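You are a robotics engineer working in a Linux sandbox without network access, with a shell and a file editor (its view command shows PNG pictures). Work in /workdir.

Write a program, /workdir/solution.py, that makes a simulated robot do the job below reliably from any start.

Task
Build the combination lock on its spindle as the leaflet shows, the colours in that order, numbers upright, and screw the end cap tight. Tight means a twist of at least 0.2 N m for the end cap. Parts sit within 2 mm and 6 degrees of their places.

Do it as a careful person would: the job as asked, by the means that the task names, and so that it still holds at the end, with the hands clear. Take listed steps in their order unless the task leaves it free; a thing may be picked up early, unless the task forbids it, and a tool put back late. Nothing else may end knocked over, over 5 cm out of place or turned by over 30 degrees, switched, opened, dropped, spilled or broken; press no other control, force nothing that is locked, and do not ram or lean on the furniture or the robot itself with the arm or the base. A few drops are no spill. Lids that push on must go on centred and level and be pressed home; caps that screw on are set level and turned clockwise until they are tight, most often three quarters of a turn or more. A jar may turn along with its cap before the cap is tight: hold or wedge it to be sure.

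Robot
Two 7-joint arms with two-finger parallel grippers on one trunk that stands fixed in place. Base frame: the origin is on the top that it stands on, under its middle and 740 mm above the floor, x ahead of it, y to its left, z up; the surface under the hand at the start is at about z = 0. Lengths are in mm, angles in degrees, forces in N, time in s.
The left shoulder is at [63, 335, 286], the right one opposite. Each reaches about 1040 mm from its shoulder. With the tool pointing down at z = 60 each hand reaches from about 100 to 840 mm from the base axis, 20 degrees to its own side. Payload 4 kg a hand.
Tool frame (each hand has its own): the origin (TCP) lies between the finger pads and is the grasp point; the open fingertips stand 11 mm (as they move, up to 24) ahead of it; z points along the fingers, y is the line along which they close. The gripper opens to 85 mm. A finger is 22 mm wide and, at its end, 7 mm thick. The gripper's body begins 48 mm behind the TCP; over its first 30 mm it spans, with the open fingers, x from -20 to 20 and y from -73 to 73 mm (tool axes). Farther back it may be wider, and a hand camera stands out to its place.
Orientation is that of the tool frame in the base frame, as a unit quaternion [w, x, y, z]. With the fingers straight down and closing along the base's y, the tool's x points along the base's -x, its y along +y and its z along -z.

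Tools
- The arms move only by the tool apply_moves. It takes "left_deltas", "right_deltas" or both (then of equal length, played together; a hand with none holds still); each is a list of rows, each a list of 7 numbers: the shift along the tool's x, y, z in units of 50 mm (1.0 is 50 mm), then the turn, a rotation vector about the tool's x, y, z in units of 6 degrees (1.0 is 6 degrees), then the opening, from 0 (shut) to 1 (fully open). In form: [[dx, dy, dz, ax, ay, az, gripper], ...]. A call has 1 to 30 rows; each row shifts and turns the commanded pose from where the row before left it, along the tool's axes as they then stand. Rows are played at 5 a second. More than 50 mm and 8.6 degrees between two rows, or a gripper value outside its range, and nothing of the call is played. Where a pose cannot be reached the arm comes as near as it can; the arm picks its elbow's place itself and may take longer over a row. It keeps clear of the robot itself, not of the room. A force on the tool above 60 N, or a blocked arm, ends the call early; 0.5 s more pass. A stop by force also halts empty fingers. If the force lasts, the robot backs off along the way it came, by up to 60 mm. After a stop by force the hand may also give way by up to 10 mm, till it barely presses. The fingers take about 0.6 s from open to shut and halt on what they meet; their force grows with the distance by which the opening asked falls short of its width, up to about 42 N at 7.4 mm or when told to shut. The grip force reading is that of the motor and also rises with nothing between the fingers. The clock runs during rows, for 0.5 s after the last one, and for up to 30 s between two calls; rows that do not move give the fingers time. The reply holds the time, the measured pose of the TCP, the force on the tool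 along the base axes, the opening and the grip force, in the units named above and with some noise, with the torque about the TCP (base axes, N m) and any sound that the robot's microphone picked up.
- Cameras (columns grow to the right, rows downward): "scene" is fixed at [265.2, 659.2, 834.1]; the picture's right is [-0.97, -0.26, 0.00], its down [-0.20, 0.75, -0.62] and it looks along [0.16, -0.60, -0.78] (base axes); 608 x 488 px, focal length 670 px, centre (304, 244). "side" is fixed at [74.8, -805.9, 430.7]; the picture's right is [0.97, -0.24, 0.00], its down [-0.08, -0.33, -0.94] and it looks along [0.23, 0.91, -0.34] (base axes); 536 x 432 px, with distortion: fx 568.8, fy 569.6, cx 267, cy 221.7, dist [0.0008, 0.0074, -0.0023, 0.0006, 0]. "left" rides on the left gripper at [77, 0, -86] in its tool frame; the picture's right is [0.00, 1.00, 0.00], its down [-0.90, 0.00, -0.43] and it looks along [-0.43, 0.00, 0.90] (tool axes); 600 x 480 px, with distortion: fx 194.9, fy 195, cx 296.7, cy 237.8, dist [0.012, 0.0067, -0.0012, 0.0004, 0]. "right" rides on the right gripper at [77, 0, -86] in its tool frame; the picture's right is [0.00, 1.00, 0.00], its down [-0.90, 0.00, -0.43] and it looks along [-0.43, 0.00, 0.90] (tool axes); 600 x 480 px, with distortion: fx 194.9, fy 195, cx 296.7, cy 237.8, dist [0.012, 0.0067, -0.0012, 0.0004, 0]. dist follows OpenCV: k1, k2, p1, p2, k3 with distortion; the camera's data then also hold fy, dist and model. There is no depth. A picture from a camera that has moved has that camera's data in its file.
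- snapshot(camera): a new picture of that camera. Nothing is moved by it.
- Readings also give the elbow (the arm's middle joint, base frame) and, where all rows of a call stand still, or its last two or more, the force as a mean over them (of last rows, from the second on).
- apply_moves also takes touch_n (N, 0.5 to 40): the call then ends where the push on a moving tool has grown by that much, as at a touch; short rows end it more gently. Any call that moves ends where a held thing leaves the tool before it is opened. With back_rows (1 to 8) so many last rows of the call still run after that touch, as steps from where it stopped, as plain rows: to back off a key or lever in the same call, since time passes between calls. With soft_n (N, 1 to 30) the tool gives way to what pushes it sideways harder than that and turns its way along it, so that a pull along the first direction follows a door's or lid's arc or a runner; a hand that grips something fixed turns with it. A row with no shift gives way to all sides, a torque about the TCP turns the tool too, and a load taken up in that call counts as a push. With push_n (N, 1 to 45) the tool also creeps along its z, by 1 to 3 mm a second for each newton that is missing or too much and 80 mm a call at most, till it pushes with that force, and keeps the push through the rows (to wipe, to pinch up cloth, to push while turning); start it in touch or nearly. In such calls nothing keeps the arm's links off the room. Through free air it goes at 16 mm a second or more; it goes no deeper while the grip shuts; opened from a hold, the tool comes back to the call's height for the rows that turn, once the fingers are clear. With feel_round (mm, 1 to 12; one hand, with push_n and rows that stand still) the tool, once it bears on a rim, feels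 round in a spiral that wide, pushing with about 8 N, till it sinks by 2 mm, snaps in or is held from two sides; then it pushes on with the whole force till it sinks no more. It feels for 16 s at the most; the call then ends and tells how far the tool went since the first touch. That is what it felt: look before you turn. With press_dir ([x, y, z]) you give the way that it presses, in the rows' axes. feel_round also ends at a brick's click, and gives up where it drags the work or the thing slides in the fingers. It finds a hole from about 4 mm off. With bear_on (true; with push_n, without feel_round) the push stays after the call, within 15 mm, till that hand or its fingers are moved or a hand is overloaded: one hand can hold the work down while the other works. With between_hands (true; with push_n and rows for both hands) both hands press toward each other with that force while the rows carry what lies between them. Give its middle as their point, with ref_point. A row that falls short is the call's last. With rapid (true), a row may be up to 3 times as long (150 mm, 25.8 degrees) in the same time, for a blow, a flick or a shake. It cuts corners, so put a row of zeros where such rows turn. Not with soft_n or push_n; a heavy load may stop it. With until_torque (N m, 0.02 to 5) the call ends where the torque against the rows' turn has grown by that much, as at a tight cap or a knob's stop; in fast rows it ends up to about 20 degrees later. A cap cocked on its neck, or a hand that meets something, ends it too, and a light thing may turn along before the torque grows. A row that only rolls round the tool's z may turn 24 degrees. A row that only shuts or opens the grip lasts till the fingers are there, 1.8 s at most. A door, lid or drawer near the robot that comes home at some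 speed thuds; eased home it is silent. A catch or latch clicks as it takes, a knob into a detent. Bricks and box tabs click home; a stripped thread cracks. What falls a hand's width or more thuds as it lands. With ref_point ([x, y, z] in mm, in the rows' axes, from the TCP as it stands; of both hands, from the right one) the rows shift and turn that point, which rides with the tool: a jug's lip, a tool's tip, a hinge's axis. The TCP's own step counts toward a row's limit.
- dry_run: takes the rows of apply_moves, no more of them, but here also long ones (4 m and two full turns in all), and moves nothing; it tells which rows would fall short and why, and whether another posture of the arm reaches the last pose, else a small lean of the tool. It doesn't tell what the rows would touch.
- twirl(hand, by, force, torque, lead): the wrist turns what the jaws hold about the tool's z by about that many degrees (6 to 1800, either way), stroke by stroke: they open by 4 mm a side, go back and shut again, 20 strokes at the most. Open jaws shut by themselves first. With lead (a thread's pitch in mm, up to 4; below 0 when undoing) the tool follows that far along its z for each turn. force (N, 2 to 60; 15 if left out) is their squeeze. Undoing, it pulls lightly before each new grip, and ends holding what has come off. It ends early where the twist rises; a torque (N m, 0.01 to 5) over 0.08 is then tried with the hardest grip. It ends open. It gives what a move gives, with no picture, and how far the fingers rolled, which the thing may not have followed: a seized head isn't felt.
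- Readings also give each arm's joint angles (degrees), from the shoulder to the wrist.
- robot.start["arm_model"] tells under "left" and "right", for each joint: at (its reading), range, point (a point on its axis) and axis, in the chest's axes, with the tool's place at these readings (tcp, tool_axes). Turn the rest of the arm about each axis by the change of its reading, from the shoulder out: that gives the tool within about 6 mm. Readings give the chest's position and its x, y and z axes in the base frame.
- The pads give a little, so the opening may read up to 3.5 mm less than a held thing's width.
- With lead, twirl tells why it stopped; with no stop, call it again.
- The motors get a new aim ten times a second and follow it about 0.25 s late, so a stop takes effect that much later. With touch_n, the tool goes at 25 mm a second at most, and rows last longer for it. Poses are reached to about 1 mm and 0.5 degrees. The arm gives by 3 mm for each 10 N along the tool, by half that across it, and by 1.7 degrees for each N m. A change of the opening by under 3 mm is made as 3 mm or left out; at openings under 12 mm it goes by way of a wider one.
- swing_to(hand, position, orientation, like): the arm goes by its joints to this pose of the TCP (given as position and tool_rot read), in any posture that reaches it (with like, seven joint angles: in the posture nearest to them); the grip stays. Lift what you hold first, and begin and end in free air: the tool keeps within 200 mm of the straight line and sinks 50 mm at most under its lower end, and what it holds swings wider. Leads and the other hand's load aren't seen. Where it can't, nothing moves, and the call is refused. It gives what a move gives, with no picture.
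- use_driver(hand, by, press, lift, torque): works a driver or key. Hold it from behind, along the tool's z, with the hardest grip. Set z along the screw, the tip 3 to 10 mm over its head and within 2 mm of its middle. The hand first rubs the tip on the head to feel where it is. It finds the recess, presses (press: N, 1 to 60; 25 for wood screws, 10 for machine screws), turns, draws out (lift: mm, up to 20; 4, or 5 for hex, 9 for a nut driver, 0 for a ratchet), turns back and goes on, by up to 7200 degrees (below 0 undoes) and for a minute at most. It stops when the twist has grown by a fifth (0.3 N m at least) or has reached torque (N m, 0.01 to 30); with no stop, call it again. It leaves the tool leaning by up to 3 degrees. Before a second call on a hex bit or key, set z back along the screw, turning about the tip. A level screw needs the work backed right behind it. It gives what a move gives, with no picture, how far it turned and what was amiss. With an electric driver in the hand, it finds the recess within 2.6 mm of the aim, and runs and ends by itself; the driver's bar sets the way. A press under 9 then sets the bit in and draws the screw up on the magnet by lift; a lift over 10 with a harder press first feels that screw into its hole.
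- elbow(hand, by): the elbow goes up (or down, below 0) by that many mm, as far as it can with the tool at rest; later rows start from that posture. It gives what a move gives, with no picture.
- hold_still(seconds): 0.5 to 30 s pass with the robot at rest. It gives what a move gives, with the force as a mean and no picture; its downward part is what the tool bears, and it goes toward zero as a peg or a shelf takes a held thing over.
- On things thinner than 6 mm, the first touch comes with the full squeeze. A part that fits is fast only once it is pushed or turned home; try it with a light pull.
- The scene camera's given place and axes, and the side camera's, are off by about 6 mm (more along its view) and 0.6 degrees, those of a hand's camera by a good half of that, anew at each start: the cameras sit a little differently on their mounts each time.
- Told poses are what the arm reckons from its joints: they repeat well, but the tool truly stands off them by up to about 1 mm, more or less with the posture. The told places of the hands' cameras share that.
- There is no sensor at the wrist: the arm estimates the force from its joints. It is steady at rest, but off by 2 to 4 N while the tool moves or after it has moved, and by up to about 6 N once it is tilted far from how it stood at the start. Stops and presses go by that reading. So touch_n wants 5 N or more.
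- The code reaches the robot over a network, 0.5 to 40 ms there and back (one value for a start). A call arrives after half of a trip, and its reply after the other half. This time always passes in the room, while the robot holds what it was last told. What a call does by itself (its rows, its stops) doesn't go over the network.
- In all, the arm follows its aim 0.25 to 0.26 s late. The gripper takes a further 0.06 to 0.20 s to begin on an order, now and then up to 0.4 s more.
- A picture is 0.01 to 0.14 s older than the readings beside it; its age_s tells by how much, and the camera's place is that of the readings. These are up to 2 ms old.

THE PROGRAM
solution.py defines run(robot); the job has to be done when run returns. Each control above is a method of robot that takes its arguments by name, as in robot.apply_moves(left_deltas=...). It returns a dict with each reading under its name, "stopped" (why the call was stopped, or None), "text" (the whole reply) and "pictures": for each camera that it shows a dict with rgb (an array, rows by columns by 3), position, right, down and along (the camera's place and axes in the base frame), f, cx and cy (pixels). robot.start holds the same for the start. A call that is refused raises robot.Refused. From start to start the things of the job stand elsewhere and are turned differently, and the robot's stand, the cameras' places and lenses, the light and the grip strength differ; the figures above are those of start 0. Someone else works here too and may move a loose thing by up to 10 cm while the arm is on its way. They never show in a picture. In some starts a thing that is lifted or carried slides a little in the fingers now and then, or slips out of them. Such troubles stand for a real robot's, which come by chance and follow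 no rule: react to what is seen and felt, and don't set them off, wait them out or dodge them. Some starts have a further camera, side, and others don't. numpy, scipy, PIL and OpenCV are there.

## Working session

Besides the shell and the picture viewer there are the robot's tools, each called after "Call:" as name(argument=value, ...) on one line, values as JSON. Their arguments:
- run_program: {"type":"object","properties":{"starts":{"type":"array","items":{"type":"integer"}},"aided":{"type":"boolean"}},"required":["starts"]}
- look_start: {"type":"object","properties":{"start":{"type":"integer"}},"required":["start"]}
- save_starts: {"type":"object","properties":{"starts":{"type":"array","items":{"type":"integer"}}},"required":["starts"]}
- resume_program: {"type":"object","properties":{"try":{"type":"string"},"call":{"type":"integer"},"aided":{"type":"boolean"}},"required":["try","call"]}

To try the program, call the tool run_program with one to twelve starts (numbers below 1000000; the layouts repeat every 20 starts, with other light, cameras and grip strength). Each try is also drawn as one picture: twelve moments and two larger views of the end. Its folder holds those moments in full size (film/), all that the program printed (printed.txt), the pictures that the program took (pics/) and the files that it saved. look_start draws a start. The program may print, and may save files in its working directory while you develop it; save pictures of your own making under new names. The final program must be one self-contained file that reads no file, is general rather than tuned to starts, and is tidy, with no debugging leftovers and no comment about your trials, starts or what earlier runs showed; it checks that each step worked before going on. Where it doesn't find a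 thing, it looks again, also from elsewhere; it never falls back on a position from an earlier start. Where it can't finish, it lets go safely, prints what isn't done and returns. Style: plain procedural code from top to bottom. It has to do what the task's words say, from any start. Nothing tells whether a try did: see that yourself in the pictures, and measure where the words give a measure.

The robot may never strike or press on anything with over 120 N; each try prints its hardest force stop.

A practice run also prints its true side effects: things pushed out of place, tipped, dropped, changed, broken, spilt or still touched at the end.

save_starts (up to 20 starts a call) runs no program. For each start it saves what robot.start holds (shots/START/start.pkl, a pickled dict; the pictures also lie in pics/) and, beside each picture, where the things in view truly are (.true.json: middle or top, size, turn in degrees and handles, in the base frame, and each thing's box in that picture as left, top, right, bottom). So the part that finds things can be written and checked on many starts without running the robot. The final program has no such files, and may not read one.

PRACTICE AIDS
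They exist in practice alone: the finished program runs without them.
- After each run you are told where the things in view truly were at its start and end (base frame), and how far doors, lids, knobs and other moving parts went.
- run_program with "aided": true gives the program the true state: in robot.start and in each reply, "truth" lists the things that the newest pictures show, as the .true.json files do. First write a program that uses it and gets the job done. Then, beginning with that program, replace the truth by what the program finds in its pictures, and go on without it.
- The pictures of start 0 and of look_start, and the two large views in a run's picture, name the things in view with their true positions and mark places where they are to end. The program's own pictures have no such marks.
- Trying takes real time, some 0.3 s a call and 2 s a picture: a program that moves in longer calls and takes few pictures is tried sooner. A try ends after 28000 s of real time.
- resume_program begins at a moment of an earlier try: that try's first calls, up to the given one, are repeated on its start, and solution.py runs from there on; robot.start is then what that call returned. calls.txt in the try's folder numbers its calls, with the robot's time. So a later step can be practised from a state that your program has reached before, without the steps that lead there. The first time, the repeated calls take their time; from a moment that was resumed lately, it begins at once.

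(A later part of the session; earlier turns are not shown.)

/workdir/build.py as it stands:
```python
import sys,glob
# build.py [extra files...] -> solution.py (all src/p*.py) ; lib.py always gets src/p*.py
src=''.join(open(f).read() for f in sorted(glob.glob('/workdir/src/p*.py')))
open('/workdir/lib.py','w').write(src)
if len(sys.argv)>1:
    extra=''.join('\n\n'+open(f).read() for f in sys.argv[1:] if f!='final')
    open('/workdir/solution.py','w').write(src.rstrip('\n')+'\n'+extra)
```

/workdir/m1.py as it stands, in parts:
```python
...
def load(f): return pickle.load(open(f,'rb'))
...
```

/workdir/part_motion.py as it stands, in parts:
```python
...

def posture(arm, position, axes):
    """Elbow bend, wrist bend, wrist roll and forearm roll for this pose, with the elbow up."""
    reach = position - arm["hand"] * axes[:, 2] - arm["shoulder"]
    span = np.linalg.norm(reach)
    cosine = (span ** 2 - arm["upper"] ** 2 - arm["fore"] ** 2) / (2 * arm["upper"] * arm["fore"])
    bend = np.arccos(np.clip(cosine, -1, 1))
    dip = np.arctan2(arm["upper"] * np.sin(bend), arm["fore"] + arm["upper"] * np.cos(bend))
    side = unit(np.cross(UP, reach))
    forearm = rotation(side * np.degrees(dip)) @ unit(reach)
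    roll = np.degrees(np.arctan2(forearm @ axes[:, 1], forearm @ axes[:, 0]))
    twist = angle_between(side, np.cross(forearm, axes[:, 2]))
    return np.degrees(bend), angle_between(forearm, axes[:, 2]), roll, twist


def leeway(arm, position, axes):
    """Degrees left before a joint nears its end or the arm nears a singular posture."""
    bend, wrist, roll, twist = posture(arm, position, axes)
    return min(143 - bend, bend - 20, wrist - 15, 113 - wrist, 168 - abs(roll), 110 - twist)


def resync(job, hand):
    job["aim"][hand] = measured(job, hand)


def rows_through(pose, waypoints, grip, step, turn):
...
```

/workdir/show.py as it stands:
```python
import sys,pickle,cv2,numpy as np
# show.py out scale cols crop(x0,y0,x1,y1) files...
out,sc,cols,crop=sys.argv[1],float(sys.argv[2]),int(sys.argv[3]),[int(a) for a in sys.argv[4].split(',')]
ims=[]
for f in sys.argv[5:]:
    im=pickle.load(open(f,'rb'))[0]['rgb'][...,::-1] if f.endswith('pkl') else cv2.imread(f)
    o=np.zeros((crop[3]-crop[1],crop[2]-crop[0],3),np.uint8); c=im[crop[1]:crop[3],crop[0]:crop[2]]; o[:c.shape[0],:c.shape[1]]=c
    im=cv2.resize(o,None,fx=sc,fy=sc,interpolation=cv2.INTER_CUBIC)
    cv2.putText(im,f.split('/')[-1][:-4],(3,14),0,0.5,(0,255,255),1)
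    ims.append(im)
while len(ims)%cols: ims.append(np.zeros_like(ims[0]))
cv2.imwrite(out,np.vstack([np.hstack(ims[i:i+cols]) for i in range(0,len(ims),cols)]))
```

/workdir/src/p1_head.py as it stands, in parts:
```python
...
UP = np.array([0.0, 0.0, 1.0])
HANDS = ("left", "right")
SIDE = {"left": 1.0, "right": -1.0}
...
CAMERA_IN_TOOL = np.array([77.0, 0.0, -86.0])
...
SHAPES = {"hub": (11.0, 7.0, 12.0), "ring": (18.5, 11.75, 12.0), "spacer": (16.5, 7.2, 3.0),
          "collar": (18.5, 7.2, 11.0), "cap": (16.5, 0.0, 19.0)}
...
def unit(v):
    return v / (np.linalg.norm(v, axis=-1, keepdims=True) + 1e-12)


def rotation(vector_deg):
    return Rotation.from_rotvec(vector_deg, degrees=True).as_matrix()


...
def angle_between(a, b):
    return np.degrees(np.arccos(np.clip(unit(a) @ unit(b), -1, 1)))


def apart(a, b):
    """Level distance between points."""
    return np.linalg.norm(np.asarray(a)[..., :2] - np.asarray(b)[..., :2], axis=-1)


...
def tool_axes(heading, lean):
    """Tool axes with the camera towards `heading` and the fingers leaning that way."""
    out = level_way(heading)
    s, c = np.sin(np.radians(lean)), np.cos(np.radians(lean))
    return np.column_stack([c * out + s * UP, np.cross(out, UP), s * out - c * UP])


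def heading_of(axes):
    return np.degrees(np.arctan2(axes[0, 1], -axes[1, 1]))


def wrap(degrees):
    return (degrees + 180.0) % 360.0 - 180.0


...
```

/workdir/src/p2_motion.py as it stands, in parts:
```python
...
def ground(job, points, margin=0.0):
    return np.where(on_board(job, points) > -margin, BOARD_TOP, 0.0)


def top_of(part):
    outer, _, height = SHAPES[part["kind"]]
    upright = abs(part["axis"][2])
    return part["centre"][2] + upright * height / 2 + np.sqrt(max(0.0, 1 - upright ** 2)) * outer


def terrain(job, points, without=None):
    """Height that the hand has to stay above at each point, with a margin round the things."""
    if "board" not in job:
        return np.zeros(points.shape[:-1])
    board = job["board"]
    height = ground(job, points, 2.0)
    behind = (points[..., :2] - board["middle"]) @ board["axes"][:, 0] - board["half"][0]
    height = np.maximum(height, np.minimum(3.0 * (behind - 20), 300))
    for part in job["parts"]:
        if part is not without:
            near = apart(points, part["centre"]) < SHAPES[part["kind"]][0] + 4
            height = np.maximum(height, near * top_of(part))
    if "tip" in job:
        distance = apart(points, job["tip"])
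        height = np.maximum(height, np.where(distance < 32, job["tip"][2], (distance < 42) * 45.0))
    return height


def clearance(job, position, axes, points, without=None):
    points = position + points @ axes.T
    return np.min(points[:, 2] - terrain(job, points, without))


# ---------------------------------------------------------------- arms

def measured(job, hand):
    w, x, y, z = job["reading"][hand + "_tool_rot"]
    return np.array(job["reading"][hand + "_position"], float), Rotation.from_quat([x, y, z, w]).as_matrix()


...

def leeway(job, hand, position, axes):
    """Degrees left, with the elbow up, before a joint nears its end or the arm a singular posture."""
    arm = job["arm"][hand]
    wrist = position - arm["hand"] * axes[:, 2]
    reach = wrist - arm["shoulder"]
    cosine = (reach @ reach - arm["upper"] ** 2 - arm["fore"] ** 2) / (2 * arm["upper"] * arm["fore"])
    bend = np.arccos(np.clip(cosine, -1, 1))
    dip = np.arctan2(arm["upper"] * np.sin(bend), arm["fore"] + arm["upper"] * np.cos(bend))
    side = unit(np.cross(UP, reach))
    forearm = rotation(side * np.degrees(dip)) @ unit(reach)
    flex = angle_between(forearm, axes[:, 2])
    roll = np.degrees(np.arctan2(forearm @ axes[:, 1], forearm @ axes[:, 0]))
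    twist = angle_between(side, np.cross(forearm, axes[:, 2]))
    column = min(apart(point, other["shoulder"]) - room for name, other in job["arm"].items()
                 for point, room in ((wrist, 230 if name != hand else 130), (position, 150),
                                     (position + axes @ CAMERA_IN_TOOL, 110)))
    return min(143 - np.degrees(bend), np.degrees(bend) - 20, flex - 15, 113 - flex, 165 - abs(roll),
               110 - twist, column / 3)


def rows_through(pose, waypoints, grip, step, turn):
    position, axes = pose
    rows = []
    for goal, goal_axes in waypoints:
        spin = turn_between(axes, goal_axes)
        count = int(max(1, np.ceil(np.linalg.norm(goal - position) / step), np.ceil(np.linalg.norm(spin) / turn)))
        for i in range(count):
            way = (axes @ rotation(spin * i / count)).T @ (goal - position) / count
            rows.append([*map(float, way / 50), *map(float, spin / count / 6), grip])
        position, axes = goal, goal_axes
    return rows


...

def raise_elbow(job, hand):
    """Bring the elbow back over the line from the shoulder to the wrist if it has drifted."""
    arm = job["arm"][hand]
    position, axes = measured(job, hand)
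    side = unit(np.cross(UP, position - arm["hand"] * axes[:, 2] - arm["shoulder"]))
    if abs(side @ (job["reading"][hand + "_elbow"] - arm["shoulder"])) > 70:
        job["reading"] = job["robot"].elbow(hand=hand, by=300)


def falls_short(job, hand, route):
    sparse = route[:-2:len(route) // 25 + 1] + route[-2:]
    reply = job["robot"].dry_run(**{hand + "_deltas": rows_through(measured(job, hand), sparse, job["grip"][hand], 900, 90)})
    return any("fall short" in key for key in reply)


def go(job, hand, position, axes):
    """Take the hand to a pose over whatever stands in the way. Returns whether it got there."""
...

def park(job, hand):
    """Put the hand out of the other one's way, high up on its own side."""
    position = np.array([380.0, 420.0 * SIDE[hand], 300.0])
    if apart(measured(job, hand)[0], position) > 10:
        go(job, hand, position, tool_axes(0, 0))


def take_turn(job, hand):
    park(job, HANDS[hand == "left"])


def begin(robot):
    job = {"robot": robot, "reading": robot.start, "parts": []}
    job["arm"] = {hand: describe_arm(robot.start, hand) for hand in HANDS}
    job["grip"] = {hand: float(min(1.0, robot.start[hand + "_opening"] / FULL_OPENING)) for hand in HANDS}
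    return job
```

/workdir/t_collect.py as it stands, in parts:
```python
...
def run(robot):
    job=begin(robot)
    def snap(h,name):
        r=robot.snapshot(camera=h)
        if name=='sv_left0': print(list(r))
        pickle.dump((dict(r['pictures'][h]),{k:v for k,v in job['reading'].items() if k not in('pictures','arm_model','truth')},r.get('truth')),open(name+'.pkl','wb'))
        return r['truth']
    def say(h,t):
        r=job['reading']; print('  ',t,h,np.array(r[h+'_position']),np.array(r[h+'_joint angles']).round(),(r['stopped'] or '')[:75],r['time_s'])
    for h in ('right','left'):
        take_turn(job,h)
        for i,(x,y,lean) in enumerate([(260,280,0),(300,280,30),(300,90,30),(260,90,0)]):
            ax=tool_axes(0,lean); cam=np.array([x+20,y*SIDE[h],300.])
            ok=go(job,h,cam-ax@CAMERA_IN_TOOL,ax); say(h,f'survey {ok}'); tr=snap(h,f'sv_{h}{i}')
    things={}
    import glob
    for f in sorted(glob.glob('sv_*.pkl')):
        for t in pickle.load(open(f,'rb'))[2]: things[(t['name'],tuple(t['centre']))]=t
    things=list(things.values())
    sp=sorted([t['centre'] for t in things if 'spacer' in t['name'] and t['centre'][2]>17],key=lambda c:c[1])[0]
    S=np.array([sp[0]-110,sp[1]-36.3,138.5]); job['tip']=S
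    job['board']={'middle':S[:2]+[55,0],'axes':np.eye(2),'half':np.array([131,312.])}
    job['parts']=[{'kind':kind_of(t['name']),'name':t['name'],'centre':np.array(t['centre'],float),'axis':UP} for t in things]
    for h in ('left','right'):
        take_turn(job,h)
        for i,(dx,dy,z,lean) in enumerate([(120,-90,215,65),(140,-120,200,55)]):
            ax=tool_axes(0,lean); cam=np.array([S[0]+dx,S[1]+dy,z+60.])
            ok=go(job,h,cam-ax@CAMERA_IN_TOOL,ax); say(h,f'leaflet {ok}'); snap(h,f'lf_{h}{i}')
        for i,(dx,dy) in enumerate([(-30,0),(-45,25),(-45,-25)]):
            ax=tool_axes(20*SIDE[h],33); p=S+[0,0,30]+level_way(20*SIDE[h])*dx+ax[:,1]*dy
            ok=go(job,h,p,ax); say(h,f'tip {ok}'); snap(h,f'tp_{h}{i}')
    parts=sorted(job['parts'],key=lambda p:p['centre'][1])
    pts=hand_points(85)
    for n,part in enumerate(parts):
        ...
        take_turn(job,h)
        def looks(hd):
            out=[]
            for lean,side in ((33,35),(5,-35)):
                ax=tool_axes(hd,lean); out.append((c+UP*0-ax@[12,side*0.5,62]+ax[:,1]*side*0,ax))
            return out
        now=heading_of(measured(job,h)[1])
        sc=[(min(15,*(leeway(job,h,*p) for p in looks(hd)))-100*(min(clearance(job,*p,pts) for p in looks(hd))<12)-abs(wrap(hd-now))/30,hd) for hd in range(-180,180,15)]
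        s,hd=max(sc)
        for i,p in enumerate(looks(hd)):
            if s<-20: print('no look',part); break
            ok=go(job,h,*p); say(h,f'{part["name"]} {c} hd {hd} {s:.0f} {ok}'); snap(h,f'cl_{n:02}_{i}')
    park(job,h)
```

```bash
cd /workdir; head -40 runs/008_start2/printed.txt; grep -c elbow runs/008_start2/calls.txt; head -30 runs/008_start2/calls.txt | cut -c1-200; python3 show.py v/a.png 0.75 4 0,0,600,480 runs/008_start2/sv_*.pkl runs/008_start2/lf_*.pkl
```

```text
   survey True right [ 202.9 -280.   213.6] [ -2. -16. -15. 138.  -5.  58. -10.]  15.7
   survey False right [ 203.  -280.   214.1] [ -2. -16. -15. 137.  -5.  58. -10.]  17.4
   survey True right [297.1 -90.1 187.1] [ -60.  -16. -117.  132.   27.   27.  -82.]  22.3
   survey True right [203.1 -89.3 215.1] [ -71.   -8. -120.  121.   -8.   56.  -45.]  24.0
   survey True left [202.6 279.9 214. ] [155.  20. 157. 139.  -9.  61.   7.]  36.8
['stopped', 'text', 'taken', 'truth', 'pictures']
   survey False left [202.6 279.9 214.2] [166.  19. 164. 139.  -6.  60.   1.]  38.8
   survey True left [297.1  90.1 187.1] [132.  17.  75. 135.  23.  26. -80.]  45.0
   survey True left [202.5  90.  215.2] [129.   4.  76. 124.  -6.  55. -50.]  46.8
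   leaflet True left [ 450.5 -171.3  169.3] [  90.   52.   21.   93.   73.   49. -136.]  54.3
   leaflet True left [ 451.3 -201.7  147.9] [  84.   52.   14.   85.   63.   48. -121.]  56.3
   tip True left [256.6 -91.4 167.9] [  86.   35.    1.   95.   35.   64. -124.]  59.7
   tip True left [ 251.2 -119.9  167.8] [  86.   38.   -0.   90.   35.   67. -124.]  60.6
   tip True left [234.3 -72.6 168.9] [  88.   33.   -0.  100.   36.   64. -128.]  61.8
   leaflet False right [ 379.9 -420.2  298.2] [-48.   7. -35. 103.   4.  72.  12.]  68.2
   leaflet False right [ 379.9 -420.2  298.2] [-48.   7. -35. 103.   4.  72.  12.]  69.8
   tip True right [256.4 -72.4 168.1] [ -67.  -24. -137.  125.   26.   42. -112.]  78.4
   tip True right [233.9 -88.5 169.5] [ -70.  -20. -146.  128.   32.   45. -122.]  80.5
   tip True right [251.2 -42.8 168.9] [ -85.  -22. -161.  120.   35.   49. -123.]  82.8
   blue number ring [ 278. -380.   15.] hd -135 -4 True right [ 321.9 -361.5   60.4] [-149.  -43. -149.  117.    1.   50. -139.]  90.5
   blue number ring [ 278. -380.   15.] hd -135 -4 True right [ 277.7 -355.1   76. ] [-169.  -20. -157.  142.  -10.   22. -115.]  93.6
   yellow number ring [ 340. -341.   15.] hd -105 6 True right [ 367.8 -303.2   59.6] [-146.  -41. -167.  116.   24.   48. -147.]  98.7
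   yellow number ring [ 340. -341.   15.] hd -105 6 True right [ 327.8 -320.1   76.8] [-165.  -22. -164.  135.   -3.   24. -103.]  100.5
   reset collar [ 426. -292.   15.] hd -75 13 True right [ 431.7 -245.5   60.1] [-136.  -42. -165.  113.   33.   41. -135.]  105.6
   reset collar [ 426. -292.   15.] hd -75 13 True right [ 404.8 -279.1   75.8] [-168.  -27. -176.  124.    7.   28.  -90.]  107.2
   orange number ring [ 198. -287.   11.] hd -135 -12 True right [ 241.3 -268.6   55.9] [-146.  -38. -171.  125.    7.   49. -166.]  112.4
   orange number ring [ 198. -287.   11.] hd -135 -12 False right [ 241.3 -268.6   55.8] [-146.  -38. -171.  125.    7.   48. -166.]  114.0
   green number ring [ 226. -169.   15.] hd -30 -8 True right [ 196.3 -132.4   59.9] [ -69.  -38. -148.  137.   27.   25. -138.]  121.7
   green number ring [ 226. -169.   15.] hd -30 -8 False right [ 196.  -132.2   60.3] [ -89.  -35. -175.  138.   51.   35. -165.]  124.3
   code hub [204. -63.  12.] hd -30 9 True right [175.5 -25.7  57.5] [ -74.  -42. -159.  117.   23.   42. -137.]  130.5
   code hub [204. -63.  12.] hd -30 9 True right [179.4 -70.4  72.3] [ -99.  -24. -160.  134.  -10.   23.  -84.]  132.8
   spacer ring [395. -45.  19.] hd -90 12 True left [412.3  -1.   64. ] [ 45.  42.  30. 119. -86.  49. 140.]  145.2
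   spacer ring [395. -45.  19.] hd -90 12 True left [377.2 -28.   80.1] [ 58.  37.  18. 102. -23.  40.  63.]  148.8
   end cap [467.  12.  19.] hd 0 9 True left [422.9  29.9  64.3] [  84.   42.   38.  124.   66.    3. -124.]  158.6
   end cap [467.  12.  19.] hd 0 9 True left [449.6  -6.6  80.1] [ 29.  42. -22.  94.  26.  45. -64.]  161.9
   spacer ring [395.  23.  19.] hd 15 14 True left [348.   28.4  64.3] [  88.   40.   25.  122.   46.   24. -127.]  165.5
   spacer ring [395.  23.  19.] hd 15 14 True left [383.2   1.6  79.8] [ 37.  37. -17. 104.  22.  40. -82.]  167.8
   red number ring [260.  52.  15.] hd 30 9 True left [212.4  44.9  59.6] [  98.   39.   13.  122.   33.   41. -146.]  171.1
   red number ring [260.  52.  15.] hd 30 9 True left [255.1  28.5  76.6] [  57.   28.   -5.  121.   14.   31. -104.]  173.0
   code hub [310.  61.  15.] hd 30 12 True left [262.9  53.7  60.1] [  94.   39.   18.  123.   36.   36. -140.]  175.4
32
1 0.1 s dry_run
2 6.1 s apply_moves
3 7.0 s apply_moves
4 7.0 s dry_run
5 12.9 s apply_moves
6 14.2 s elbow
7 15.7 s apply_moves
8 15.7 s snapshot
9 15.7 s dry_run
10 15.7 s dry_run
11 15.7 s dry_run
12 16.5 s elbow
13 16.5 s dry_run
14 16.5 s dry_run
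15 16.6 s dry_run
16 17.4 s elbow
17 17.4 s snapshot
18 17.4 s dry_run
19 19.8 s apply_moves
20 21.4 s elbow
21 22.3 s apply_moves
22 22.3 s snapshot
23 22.3 s dry_run
24 24.0 s apply_moves
25 24.0 s snapshot
26 24.0 s dry_run
27 27.5 s apply_moves
28 30.5 s elbow
29 30.5 s dry_run
30 32.8 s apply_moves
```

View /workdir/v/a.png

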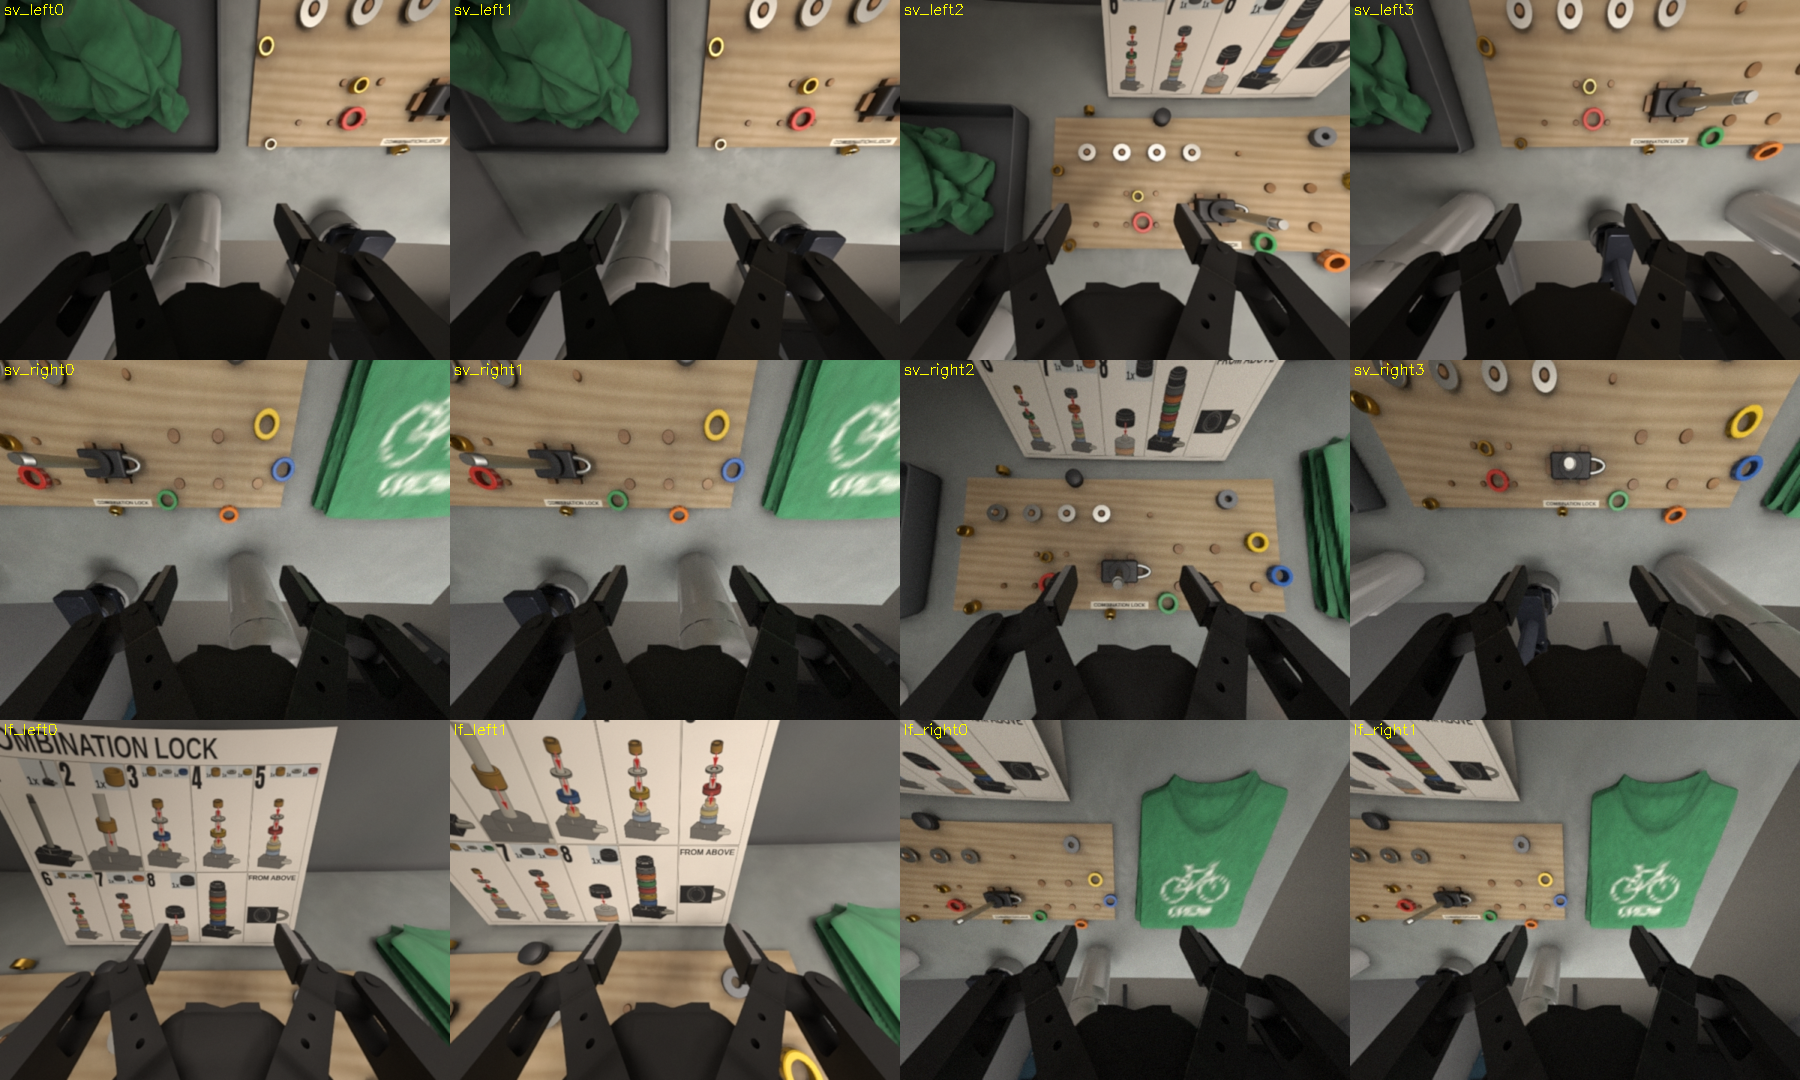

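```bash
cd /workdir; python3 - <<'E'
import pickle,numpy as np
np.set_printoptions(precision=2,suppress=True,linewidth=200)
d=pickle.load(open('shots/2/start.pkl','rb'))
for h in ('left','right'):
    for k,v in d['arm_model'][h].items(): print(h,k,np.array(v).round(2).tolist())
import glob,lib
for f in sorted(glob.glob('runs/008_start2/*.pkl')):
    p,r,t=pickle.load(open(f,'rb'))
    for h in ('left','right'):
        pos,ax=lib.measured({'reading':r},h)
        c=ax.T@(p['position']-pos)
        if abs(c[0]-77)<8 and abs(c[2]+86)<8: print(f[-14:],h,c,ax.T@p['along']*100,p['age_s'])
E
```

```text
left at [125.83, -32.99, 74.78, 97.78, 31.71, 91.61, 127.19]
left range [[-175.0, 175.0], [-126.0, 126.0], [-175.0, 175.0], [2.0, 145.0], [-175.0, 175.0], [-117.0, 117.0], [-175.0, 175.0]]
left point [[60.0, 330.0, -128.3], [64.4, 326.9, 0.0], [136.6, 416.0, 176.5], [199.3, 505.7, 356.3], [320.8, 336.5, 365.5], [384.7, 252.1, 368.5], [384.6, 252.0, 201.0]]
left axis [[0.0, 0.0, -1.0], [0.81, -0.59, 0.0], [0.32, 0.44, 0.84], [0.69, 0.5, -0.53], [0.6, -0.8, 0.03], [0.8, 0.6, 0.0], [0.0, 0.0, -1.0]]Traceback (most recent call last):
  File "<stdin>", line 5, in <module>
numpy._core._exceptions._UFuncOutputCastingError: Cannot cast ufunc 'multiply' output from dtype('float64') to dtype('bool') with casting rule 'same_kind'
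```

```bash
cd /workdir; python3 - <<'E'
import pickle,numpy as np
np.set_printoptions(precision=2,suppress=True,linewidth=200)
d=pickle.load(open('shots/2/start.pkl','rb'))
for h in ('left','right'):
    for k,v in d['arm_model'][h].items(): print(h,k,v)
import glob,lib
for f in sorted(glob.glob('runs/008_start2/*.pkl')):
    p,r,t=pickle.load(open(f,'rb'))
    for h in ('left','right'):
        pos,ax=lib.measured({'reading':r},h)
        c=ax.T@(p['position']-pos)
        if abs(c[0]-77)<8 and abs(c[2]+86)<8 and abs(c[1])<8: print(f[-14:],h,c,ax.T@p['along']*100,p['age_s'])
E
```

```text
left at [125.83, -32.99, 74.78, 97.78, 31.71, 91.61, 127.19]
left range [[-175.0, 175.0], [-126.0, 126.0], [-175.0, 175.0], [2.0, 145.0], [-175.0, 175.0], [-117.0, 117.0], [-175.0, 175.0]]
left point [[60.0, 330.0, -128.3], [64.4, 326.9, 0.0], [136.6, 416.0, 176.5], [199.3, 505.7, 356.3], [320.8, 336.5, 365.5], [384.7, 252.1, 368.5], [384.6, 252.0, 201.0]]
left axis [[0.0, 0.0, -1.0], [0.8108, -0.5853, 0.0], [0.3187, 0.4415, 0.8388], [0.6866, 0.5025, -0.5254], [0.6043, -0.7963, 0.0281], [0.7966, 0.6045, 0.0], [0.0, 0.0, -1.0]]
left slides [False, False, False, False, False, False, False]
left tcp [384.6, 252.0, 59.0]
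left tool_axes [[-1.0, -0.0001, 0.0], [-0.0001, 1.0, 0.0], [0.0, 0.0, -1.0]]
right at [3.46, 22.02, -37.23, 82.35, 13.36, 79.98, 139.0]
right range [[-175.0, 175.0], [-126.0, 126.0], [-175.0, 175.0], [2.0, 145.0], [-175.0, 175.0], [-117.0, 117.0], [-175.0, 175.0]]
right point [[60.0, -330.0, -128.3], [60.3, -335.4, 0.0], [139.5, -337.0, 195.1], [214.3, -327.4, 391.5], [365.5, -187.9, 357.0], [444.2, -119.4, 338.8], [444.4, -119.2, 171.3]]
right axis [[0.0, 0.0, 1.0], [-0.0603, 0.9982, 0.0], [-0.3743, -0.0226, -0.927], [-0.6078, 0.761, 0.2269], [-0.7439, -0.6456, 0.1725], [-0.6556, 0.7551, -0.0008], [-0.0016, -0.0003, 1.0]]
right slides [False, False, False, False, False, False, False]
right tcp [444.6, -119.2, 29.3]
right tool_axes [[-1.0, 0.0006, -0.0016], [0.0006, 1.0, 0.0003], [0.0016, 0.0003, -1.0]]
t2/cl_00_0.pkl right [ 76.4   -1.05 -87.11] [-43.01   0.04  90.29] 0.104
t2/cl_00_1.pkl right [ 76.02  -0.99 -86.81] [-42.9   -0.2   90.34] 0.125
t2/cl_01_0.pkl right [ 76.96  -1.61 -86.91] [-42.96  -0.06  90.31] 0.108
t2/cl_01_1.pkl right [ 76.16  -1.16 -86.91] [-42.92  -0.01  90.32] 0.117
t2/cl_02_0.pkl right [ 77.34  -1.13 -86.48] [-42.9   -0.04  90.33] 0.123
t2/cl_02_1.pkl right [ 77.16  -1.34 -86.8 ] [-42.82   0.03  90.37] 0.105
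t2/cl_03_0.pkl right [ 76.27  -0.93 -87.21] [-42.96  -0.04  90.3 ] 0.127
t2/cl_03_1.pkl right [ 76.29  -0.75 -87.37] [-42.94  -0.19  90.3 ] 0.114
t2/cl_04_0.pkl right [ 78.24  -0.52 -85.74] [-43.11   0.03  90.23] 0.13
t2/cl_04_1.pkl right [ 78.12  -0.48 -85.97] [-42.91   0.01  90.33] 0.131
t2/cl_05_0.pkl right [ 78.01  -0.96 -85.78] [-43.12   0.21  90.23] 0.118
t2/cl_05_1.pkl right [ 78.15  -1.04 -86.74] [-43.03   0.06  90.28] 0.109
t2/cl_06_0.pkl left [ 77.72   0.45 -86.25] [-42.96   0.04  90.3 ] 0.114
t2/cl_06_1.pkl left [ 77.41   0.09 -86.56] [-42.96  -0.15  90.31] 0.13
t2/cl_07_0.pkl left [ 76.75   0.19 -86.45] [-42.97   0.22  90.29] 0.134
t2/cl_07_1.pkl left [ 76.88   0.48 -86.6 ] [-42.99   0.08  90.29] 0.106
t2/cl_08_0.pkl left [ 76.78   0.31 -87.04] [-42.93   0.2   90.32] 0.139
t2/cl_08_1.pkl left [ 76.56   0.5  -86.6 ] [-43.07  -0.06  90.24] 0.109
t2/cl_09_0.pkl left [ 76.83   0.08 -86.65] [-43.13   0.15  90.23] 0.115
t2/cl_09_1.pkl left [ 76.38   0.42 -86.4 ] [-43.07   0.14  90.25] 0.122
t2/cl_10_0.pkl left [ 76.79   0.33 -86.7 ] [-43.1    0.03  90.24] 0.109
t2/cl_10_1.pkl left [ 76.64   0.13 -86.54] [-43.12   0.08  90.22] 0.109
t2/cl_11_0.pkl left [ 76.36   0.31 -86.69] [-42.92   0.12  90.33] 0.13
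t2/cl_11_1.pkl left [ 76.57   0.18 -86.62] [-43.09   0.2   90.25] 0.12
t2/cl_12_0.pkl left [ 76.58   0.15 -86.88] [-43.1    0.18  90.23] 0.109
t2/cl_12_1.pkl left [ 76.21  -0.19 -86.82] [-43.07  -0.04  90.26] 0.125
t2/cl_14_0.pkl left [ 76.75   0.02 -86.95] [-43.11   0.09  90.24] 0.127
t2/cl_14_1.pkl left [ 76.31   0.23 -86.69] [-43.14  -0.1   90.22] 0.124
t2/cl_15_0.pkl left [ 76.55  -0.42 -86.94] [-43.13   0.11  90.22] 0.134
t2/cl_15_1.pkl left [ 76.32  -0.37 -86.61] [-43.13   0.08  90.21] 0.11
2/lf_left0.pkl left [ 77.25   0.43 -86.57] [-43.     0.22  90.29] 0.126
2/lf_left1.pkl left [ 77.05   0.21 -86.6 ] [-43.03   0.22  90.27] 0.133
/lf_right0.pkl right [ 78.47  -0.1  -86.54] [-43.14   0.12  90.22] 0.119
/lf_right1.pkl right [ 78.47  -0.1  -86.44] [-43.14   0.11  90.22] 0.105
2/sv_left0.pkl left [ 76.45   0.29 -86.61] [-43.04   0.04  90.26] 0.11
2/sv_left1.pkl left [ 76.43   0.19 -86.75] [-42.96   0.04  90.31] 0.123
2/sv_left2.pkl left [ 77.     0.4  -86.71] [-43.14   0.16  90.21] 0.134
2/sv_left3.pkl left [ 76.46   0.69 -86.7 ] [-43.01  -0.01  90.28] 0.113
/sv_right0.pkl right [ 77.98  -0.13 -86.77] [-42.92  -0.01  90.32] 0.126
/sv_right1.pkl right [ 77.85  -0.2  -86.91] [-42.9    0.09  90.33] 0.112
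/sv_right2.pkl right [ 78.26   0.01 -86.09] [-43.09   0.22  90.24] 0.131
/sv_right3.pkl right [ 77.82  -0.36 -86.86] [-42.99   0.04  90.29] 0.12
2/tp_left0.pkl left [ 76.86   0.43 -86.72] [-43.1    0.16  90.23] 0.129
2/tp_left1.pkl left [ 77.     0.46 -86.61] [-43.22   0.04  90.18] 0.127
2/tp_left2.pkl left [ 76.81   0.64 -86.77] [-43.08   0.02  90.24] 0.125
/tp_right0.pkl right [ 78.28  -0.55 -85.86] [-43.12   0.12  90.22] 0.123
/tp_right1.pkl right [ 78.12  -0.75 -85.74] [-42.99   0.03  90.3 ] 0.12
/tp_right2.pkl right [ 78.15  -0.64 -86.45] [-42.96   0.13  90.31] 0.127
```

```bash
cd /workdir; python3 - <<'E'
import pickle,numpy as np,cv2
np.set_printoptions(precision=1,suppress=True,linewidth=200)
def ray(f,u,v):
    c=pickle.load(open('runs/008_start2/'+f+'.pkl','rb'))[0]
    K=np.array([[c['f'],0,c['cx']],[0,c['fy'],c['cy']],[0,0,1]])
    x,y=cv2.undistortPoints(np.array([[[u,v]]],float),K,np.array(c['dist']))[0,0]
    return c['position'],c['along']+x*c['right']+y*c['down']
def hit(f,u,v,i,val):
    p,d=ray(f,u/.75,v/.75); return p+d*(val-p[i])/d[i]
br=hit('lf_left0',300,944-720,2,0); bl=hit('lf_left0',66,944-720,2,0); print(br,bl)
print(hit('lf_left0',336,728-720,1,br[1]))
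print(hit('sv_left2',1108-900,97,2,0), hit('sv_right2',1024-900,459-360,2,0),hit('sv_right2',1228-900,461-360,2,0))
def tri(a,b):
    (p,d),(q,e)=ray(a[0],a[1]/.75,a[2]/.75),ray(b[0],b[1]/.75,b[2]/.75)
    t=np.linalg.lstsq(np.c_[d,-e],q-p,rcond=None)[0]; return p+d*t[0],q+e*t[1]
print('basket near corner',tri(('sv_left0',217,149),('sv_left3',1473-1350,150)))
print('shirt corner',tri(('sv_right0',324,515-360),('lf_right0',1145-900,925-720)))
E
```

```text
[ 516.7 -322.1    0. ] [520.6 127.3   0. ]
[ 703.5 -322.1  262.9]
[519.9 121.4   0. ] [514.9 119.4   0. ] [ 511.8 -315.2    0. ]
basket near corner (array([203.8, 291. ,   5.6]), array([202.4, 291. ,   5.9]))
shirt corner (array([ 193.9, -485.7,   11. ]), array([ 190.8, -488.2,   13.7]))
```

```bash
cd /workdir; python3 - <<'E'
import re
s=open('src/p2_motion.py').read()
old=s[s.index('def terrain('):s.index('def clearance(')]
new='''def terrain(job, points, without=None):
    """Height that the hand has to stay above at each point, with a margin round the things.

    The leaflet leans behind the board, and other things may stand beyond the board's ends."""
    if "board" not in job:
        return np.zeros(points.shape[:-1])
    board = job["board"]
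    local = (points[..., :2] - board["middle"]) @ board["axes"]
    behind, beyond = local[..., 0] - board["half"][0], np.abs(local[..., 1]) - board["half"][1]
    height = np.maximum(np.minimum(1.7 * (behind - 28), 290), np.minimum(2.5 * (beyond - 48), 90))
    if without is not None:
        height = np.where(apart(points, without["centre"]) < 45, 0.0, height)
    height = np.maximum(height, ground(job, points, 2.0))
    for part in job["parts"]:
        if part is not without:
            near = apart(points, part["centre"]) < SHAPES[part["kind"]][0] + 4
            height = np.maximum(height, near * top_of(part))
    if "tip" in job:
        distance = apart(points, job["tip"])
        height = np.maximum(height, np.where(distance < 32, job["tip"][2], (distance < 42) * 45.0))
    return height


'''
s=s.replace(old,new)
old=s[s.index('def leeway('):s.index('def rows_through(')]
new='''def posture(arm, position, axes):
    """Bearing, shoulder stoop, elbow bend, forearm twist, wrist flex and roll, with the elbow up."""
    reach = position - arm["hand"] * axes[:, 2] - arm["shoulder"]
    cosine = (reach @ reach - arm["upper"] ** 2 - arm["fore"] ** 2) / (2 * arm["upper"] * arm["fore"])
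    bend = np.arccos(np.clip(cosine, -1, 1))
    dip = np.degrees(np.arctan2(arm["upper"] * np.sin(bend), arm["fore"] + arm["upper"] * np.cos(bend)))
    side = unit(np.cross(UP, reach))
    forearm = rotation(side * dip) @ unit(reach)
    return (np.degrees(np.arctan2(reach[1], reach[0])), angle_between(reach, UP) + dip - np.degrees(bend),
            np.degrees(bend), angle_between(side, np.cross(forearm, axes[:, 2])),
            angle_between(forearm, axes[:, 2]), np.degrees(np.arctan2(forearm @ axes[:, 1], forearm @ axes[:, 0])))


def leeway(job, hand, position, axes):
    """Degrees left before a joint nears its end, the arm a singular posture or the hand a column."""
    _, stoop, bend, twist, flex, roll = posture(job["arm"][hand], position, axes)
    wrist = position - job["arm"][hand]["hand"] * axes[:, 2]
    column = min(apart(point, arm["shoulder"]) - room for name, arm in job["arm"].items()
                 for point, room in ((wrist, 130 if name == hand else 220), (position, 130),
                                     (position + axes @ CAMERA_IN_TOOL, 110)))
    return min(stoop, 143 - bend, bend - 20, 110 - twist, flex - 15, 113 - flex, 160 - abs(roll), column / 3)


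'''
s=s.replace(old,new)
old=s[s.index('def raise_elbow('):s.index('def falls_short(')]
new='''def raise_elbow(job, hand):
    """Bring the elbow back up if it has drifted aside, unless the upper arm stands nearly upright."""
    if abs(job["reading"][hand + "_joint angles"][2]) > 25 and posture(job["arm"][hand], *measured(job, hand))[1] > 14:
        job["reading"] = job["robot"].elbow(hand=hand, by=300)


'''
s=s.replace(old,new)
s=s.replace('''            job["reading"] = job["robot"].elbow(hand=hand, by=300)
        elif follow''','''            raise_elbow(job, hand)
        elif follow''')
old=s[s.index('def park('):s.index('def take_turn(')]
new='''def park(job, hand):
    """Put the hand out of the other one's way, high up on its own side, with the elbow up."""
    position, axes = np.array([400.0, 520.0 * SIDE[hand], 300.0]), tool_axes(0, 0)
    if apart(measured(job, hand)[0], position) > 10:
        go(job, hand, position, axes)
    if apart(measured(job, hand)[0], position) < 10 and abs(job["reading"][hand + "_joint angles"][2]) > 45:
        bearing, stoop, bend, _, flex, roll = posture(job["arm"][hand], position, axes)
        x, y, z, w = Rotation.from_matrix(axes).as_quat()
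        like = [-SIDE[hand] * bearing, stoop, 0.0, bend, 0.0, flex, roll]
        try:
            job["reading"] = job["robot"].swing_to(hand=hand, position=position.tolist(), like=[*map(float, like)],
                                                   orientation=[*map(float, (w, x, y, z))])
        except job["robot"].Refused:
            raise_elbow(job, hand)


'''
s=s.replace(old,new)
open('src/p2_motion.py','w').write(s)

s=open('t_collect.py').read()
s=s.replace("""    for h in ('right','left'):
        take_turn(job,h)
        for i,(x,y,lean) in enumerate([(260,280,0),(300,280,30),(300,90,30),(260,90,0)]):
            ax=tool_axes(0,lean); cam=np.array([x+20,y*SIDE[h],300.])
""","""    for h in HANDS: park(job,h); say(h,'park')
    for h in ('right','left'):
        take_turn(job,h)
        for i,(x,y,lean) in enumerate([(350,40,25),(260,-90,25),(320,-230,25)]):
            ax=tool_axes(-90*SIDE[h],lean); cam=np.array([x,y*SIDE[h],300.])
""")
s=s.replace("""print('  ',t,h,np.array(r[h+'_position']),np.array(r[h+'_joint angles']).round(),""","""print('  ',t,h,np.array(r[h+'_position']),np.array(r[h+'_joint angles']).round(),np.array(posture(job['arm'][h],*measured(job,h))).round(),""")
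s=s.replace("""[(120,-90,215,65),(140,-120,200,55)]""","""[(130,-95,190,45)]""")
a=s.index("        def looks(hd):"); b=s.index("    park(job,h)\n",a)
s=s[:a]+"""        first=None
        for i in range(2):
            now=heading_of(measured(job,h)[1]); opts=[]
            for hd in range(-180,180,20):
                for lean in (5,33):
                    for side in (-25,25):
                        ax=tool_axes(hd,lean); p=c-ax@[10,side,55]
                        lift=max(0,10-clearance(job,p,ax,pts)); p=p+UP*lift
                        way=unit(p+ax@CAMERA_IN_TOOL-c)
                        s=min(12,leeway(job,h,p,ax))-lift/3-abs(wrap(hd-now))/20+(lean/5 if first is None else min(30,angle_between(way,first))/2)
                        opts.append((s,hd,lean,lift,p,ax,way))
            opts.sort(key=lambda o:-o[0])
            for s,hd,lean,lift,p,ax,way in opts[:3]:
                ok=go(job,h,p,ax); say(h,f'{part["name"]} {c} hd {hd} {lean} lift {lift:.0f} s {s:.0f} {ok}')
                if ok: break
            first=way; snap(h,f'cl_{n:02}_{i}')
"""+s[b:]
open('t_collect.py','w').write(s)
E
python3 build.py t_collect.py; rm -rf runs/008_start2
```

```text
(no output)
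```

Call:
run_program(starts=[2,8], aided=true)

```text
start 2: the program ran to its end; ended at 255 s after 237 calls; force stops 0; side effects: none; picture: runs/009_start2/film.png
truly, at the start (base frame, mm): code hub middle [204.0, -63.0, 12.0], turned -23.0 degrees; blue number ring middle [278.0, -380.0, 15.0], turned -115.0 degrees; spacer ring middle [395.0, 159.0, 19.0], turned -90.0 degrees; code hub middle [359.0, 217.0, 15.0], turned 171.0 degrees; yellow number ring middle [340.0, -341.0, 15.0], turned 108.0 degrees; spacer ring middle [395.0, 91.0, 19.0], turned -90.0 degrees; code hub middle [218.0, 189.0, 15.0], turned 0.0 degrees; red number ring middle [260.0, 52.0, 15.0], turned -170.0 degrees; spacer ring middle [395.0, 23.0, 19.0], turned -90.0 degrees; code hub middle [310.0, 61.0, 15.0], turned -170.0 degrees; green number ring middle [226.0, -169.0, 15.0], turned 83.0 degrees; spacer ring middle [395.0, -45.0, 19.0], turned -90.0 degrees; code hub middle [484.0, 160.0, 11.0], turned 56.0 degrees; orange number ring middle [198.0, -287.0, 11.0], turned 51.0 degrees; reset collar middle [426.0, -292.0, 15.0], turned -19.0 degrees; end cap middle [467.0, 12.0, 19.0], turned 167.0 degrees
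truly, at the end (base frame, mm): code hub middle [204.0, -63.0, 12.0], turned -23.0 degrees; blue number ring middle [278.0, -380.0, 15.0], turned -115.0 degrees; spacer ring middle [395.0, 159.0, 19.0], turned -90.0 degrees; code hub middle [359.0, 217.0, 15.0], turned 171.0 degrees; yellow number ring middle [340.0, -341.0, 15.0], turned 108.0 degrees; spacer ring middle [395.0, 91.0, 19.0], turned -90.0 degrees; code hub middle [218.0, 189.0, 15.0], turned 0.0 degrees; red number ring middle [260.0, 52.0, 15.0], turned -170.0 degrees; spacer ring middle [395.0, 23.0, 19.0], turned -90.0 degrees; code hub middle [310.0, 61.0, 15.0], turned -170.0 degrees; green number ring middle [226.0, -169.0, 15.0], turned 83.0 degrees; spacer ring middle [395.0, -45.0, 19.0], turned -90.0 degrees; code hub middle [484.0, 160.0, 11.0], turned 56.0 degrees; orange number ring middle [198.0, -287.0, 11.0], turned 51.0 degrees; reset collar middle [426.0, -292.0, 15.0], turned -19.0 degrees; end cap middle [467.0, 12.0, 19.0], turned 167.0 degrees
8.  123.   69.   36. -147.]  189.1
   spacer ring [395.  23.  19.] hd -100 5 lift 0 s 27 True left [422.   32.2  73.3] [ 49.  38.  19. 104. -25.  41.  85.] [-36.  37. 103.   8.  38. -69.]  192.0
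   red number ring [260.  52.  15.] hd -140 33 lift 0 s 14 True left [305.4  57.   55.8] [ 16.  42. -11. 114. -32.  44. 142.] [ -24.   41.  114.   40.   48. -150.]  196.0
   red number ring [260.  52.  15.] hd -160 5 lift 0 s 26 True left [265.4  80.9  68.7] [ 46.  27.   0. 126. -10.  28. 122.] [ -46.   27.  127.   10.   28. -122.]  198.4
   code hub [310.  61.  15.] hd -140 33 lift 0 s 18 True left [355.3  66.1  55. ] [ 14.  45.  -9. 105. -29.  51. 141.] [ -20.   44.  105.   36.   54. -147.]  201.4
   code hub [310.  61.  15.] hd -140 5 lift 0 s 27 True left [305.5  89.6  68.9] [ 44.  28.   6. 124. -16.  29. 115.] [ -40.   28.  124.   11.   29. -110.]  203.2
   spacer ring [395.  91.  19.] hd -140 33 lift 0 s 19 True left [440.3  97.4  59.2] [ 10.  50.  -5.  90. -25.  63. 141.] [ -14.   50.   90.   29.   64. -144.]  205.7
   spacer ring [395.  91.  19.] hd -140 5 lift 0 s 27 True left [389.5 118.3  73.3] [ 34.  32.   6. 114. -13.  36. 123.] [ -29.   32.  114.    8.   36. -117.]  207.6
   spacer ring [395. 159.  19.] hd -120 33 lift 0 s 18 True left [435.1 179.   59.2] [ -1.  44.  -3. 104. -33.  54. 144.] [  -1.   44.  104.   35.   55. -146.]  210.0
   spacer ring [395. 159.  19.] hd -120 5 lift 0 s 27 True left [381.1 184.   73.3] [ 28.  29.  10. 122. -18.  32. 117.] [ -20.   29.  122.    9.   30. -108.]  211.8
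   code hub [484. 160.  11.] hd -80 33 lift 0 s 16 True left [452.8 193.1  51.4] [-11.  40.  -9. 122. -64.  31. 145.] [   5.   40.  123.   69.   36. -149.]  215.7
   code hub [484. 160.  11.] hd -60 5 lift 0 s 26 True left [455.1 160.1  65.2] [ 37.  35.  22. 114. -30.  33.  67.] [-21.  34. 113.   6.  29. -44.]  219.0
   code hub [218. 189.  15.] hd -160 5 lift 0 s -1 True left [240.7 170.9  69.5] [ 30.  22.  -8. 140.  -4.  21. 126.] [ -36.   22.  140.   11.   21. -134.]  222.8
   code hub [218. 189.  15.] hd 100 5 lift 0 s 14 True left [245.7 178.7  69.9] [  58.   23.   20.  140.  -11.   23. -128.] [-43.  22. 139.   7.  23. 150.]  234.6
   code hub [359. 217.  15.] hd 100 5 lift 0 s 13 True left [386.2 207.2  70.2] [  38.   30.   18.  121.   -9.   33. -113.] [-24.  30. 121.   7.  33. 130.]  236.5
   code hub [359. 217.  15.] hd -160 5 lift 0 s 22 True left [381.2 197.7  69.6] [  0.  33. -26. 119.  18.  36. 122.] [ -19.   30.  120.    6.   34. -146.]  248.2

start 8: the program ran to its end; ended at 257 s after 253 calls; force stops 0; side effects: none; picture: runs/009_start8/film.png
truly, at the start (base frame, mm): code hub middle [281.0, -105.0, 15.0], turned 17.0 degrees; blue number ring middle [332.0, -375.0, 15.0], turned 124.0 degrees; spacer ring middle [345.0, 109.0, 19.0], turned -90.0 degrees; code hub middle [208.0, -47.0, 15.0], turned -58.0 degrees; yellow number ring middle [150.0, -159.0, 12.0], turned -71.0 degrees; spacer ring middle [345.0, 41.0, 19.0], turned -90.0 degrees; code hub middle [152.0, -54.0, 11.0], turned 168.0 degrees; red number ring middle [226.0, -266.0, 15.0], turned 6.0 degrees; spacer ring middle [345.0, -27.0, 19.0], turned -90.0 degrees; code hub middle [153.0, 75.0, 11.0], turned -50.0 degrees; green number ring middle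 [188.0, -349.0, 15.0], turned 139.0 degrees; spacer ring middle [345.0, -95.0, 19.0], turned -90.0 degrees; code hub middle [90.0, -205.0, 6.0], turned 144.0 degrees; orange number ring middle [248.0, -324.0, 15.0], turned 93.0 degrees; reset collar middle [337.0, -226.0, 15.0], turned 19.0 degrees; end cap middle [427.0, -145.0, 16.0], turned -123.0 degrees
truly, at the end (base frame, mm): code hub middle [281.0, -105.0, 15.0], turned 17.0 degrees; blue number ring middle [332.0, -375.0, 15.0], turned 124.0 degrees; spacer ring middle [345.0, 109.0, 19.0], turned -90.0 degrees; code hub middle [208.0, -47.0, 15.0], turned -58.0 degrees; yellow number ring middle [150.0, -159.0, 12.0], turned -71.0 degrees; spacer ring middle [345.0, 41.0, 19.0], turned -90.0 degrees; code hub middle [152.0, -54.0, 11.0], turned 168.0 degrees; red number ring middle [226.0, -266.0, 15.0], turned 6.0 degrees; spacer ring middle [345.0, -27.0, 19.0], turned -90.0 degrees; code hub middle [153.0, 75.0, 11.0], turned -50.0 degrees; green number ring middle [188.0, -349.0, 15.0], turned 139.0 degrees; spacer ring middle [345.0, -95.0, 19.0], turned -90.0 degrees; code hub middle [90.0, -205.0, 6.0], turned 144.0 degrees; orange number ring middle [248.0, -324.0, 15.0], turned 93.0 degrees; reset collar middle [337.0, -226.0, 15.0], turned 19.0 degrees; end cap middle [427.0, -145.0, 16.0], turned -123.0 degrees
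34. -141.] [  46.   30.  121.    5.   34. -150.]  190.1
   spacer ring [345. -95.  19.] hd 80 33 lift 0 s 14 False left [400.1 519.9 300.1] [-58.  15. -36.  94.   9.  74.  20.] [ 29.  12.  94.   0.  73. -29.]  195.5
   spacer ring [345. -95.  19.] hd -100 33 lift 0 s 14 True left [327.9 -52.6  58.6] [  5.  49. -45. 121.  28.   5.  39.] [ -36.   39.  122.   84.   30. -143.]  203.0
   spacer ring [345. -95.  19.] hd -100 5 lift 0 s 27 True left [371.9 -85.   73.9] [ 40.  43. -18.  93.  12.  43.  38.] [-51.  41.  93.   5.  43. -53.]  206.1
   code hub [152. -54.  11.] hd 0 33 lift 0 s 14 True left [112.3 -79.   50.9] [  98.   44.  -12.  111.   54.   52. -150.] [-106.   43.  111.   46.   46.  144.]  213.9
   code hub [152. -54.  11.] hd 0 5 lift 0 s 27 True left [138.1 -28.5  65.9] [  68.   32.  -19.  121.   30.   32. -110.] [-82.  30. 121.  11.  28.  91.]  216.6
   code hub [208. -47.  15.] hd 0 33 lift 0 s 19 True left [169.1 -71.8  54.6] [ 100.   41.    3.  115.   51.   41. -142.] [-98.  41. 115.  53.  43. 144.]  218.9
   code hub [208. -47.  15.] hd 0 5 lift 0 s 27 True left [193.4 -22.7  70.8] [  60.   32.  -18.  119.   28.   32. -100.] [-74.  30. 120.  11.  29.  83.]  220.5
   spacer ring [345. -27.  19.] hd 20 33 lift 0 s 18 True left [300.5 -16.7  59.4] [  82.   41.    5.  113.   48.   41. -139.] [-78.  41. 113.  51.  44. 142.]  223.8
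   spacer ring [345. -27.  19.] hd 20 5 lift 0 s 27 True left [339.6 -55.1  71.2] [ 47.  40. -16. 100.  22.  42. -96.] [-57.  38. 100.   7.  40.  83.]  226.1
   spacer ring [345.  41.  19.] hd 20 33 lift 0 s 19 True left [318.2   3.8  59.6] [  82.   40.    9.  116.   48.   38. -137.] [-76.  40. 116.  54.  42. 143.]  228.6
   spacer ring [345.  41.  19.] hd 20 5 lift 0 s 27 True left [322.2  59.6  72.9] [ 38.  31. -15. 120.  24.  31. -92.] [-50.  29. 120.   9.  29.  77.]  230.5
   code hub [153.  75.  11.] hd 60 5 lift 0 s 11 True left [167.9  50.2  64.7] [  69.   27.   -4.  129.   12.   28. -144.] [-73.  27. 129.   8.  27. 141.]  233.4
   code hub [153.  75.  11.] hd 160 5 lift 0 s 22 True left [157.5  45.7  65.1] [ 49.  30. -23. 128.  15.  28. 116.] [ -67.   27.  129.    9.   28. -141.]  245.1
   spacer ring [345. 109.  19.] hd -140 33 lift 0 s 15 True left [389.6 114.5  59.7] [ -2.  48. -24. 101. -13.  53. 132.] [ -13.   45.  102.   31.   58. -149.]  249.0
   spacer ring [345. 109.  19.] hd -140 5 lift 0 s 27 True left [340.6 138.5  73.1] [ 22.  29. -11. 123.   0.  31. 109.] [ -30.   28.  123.    9.   31. -118.]  250.6
```

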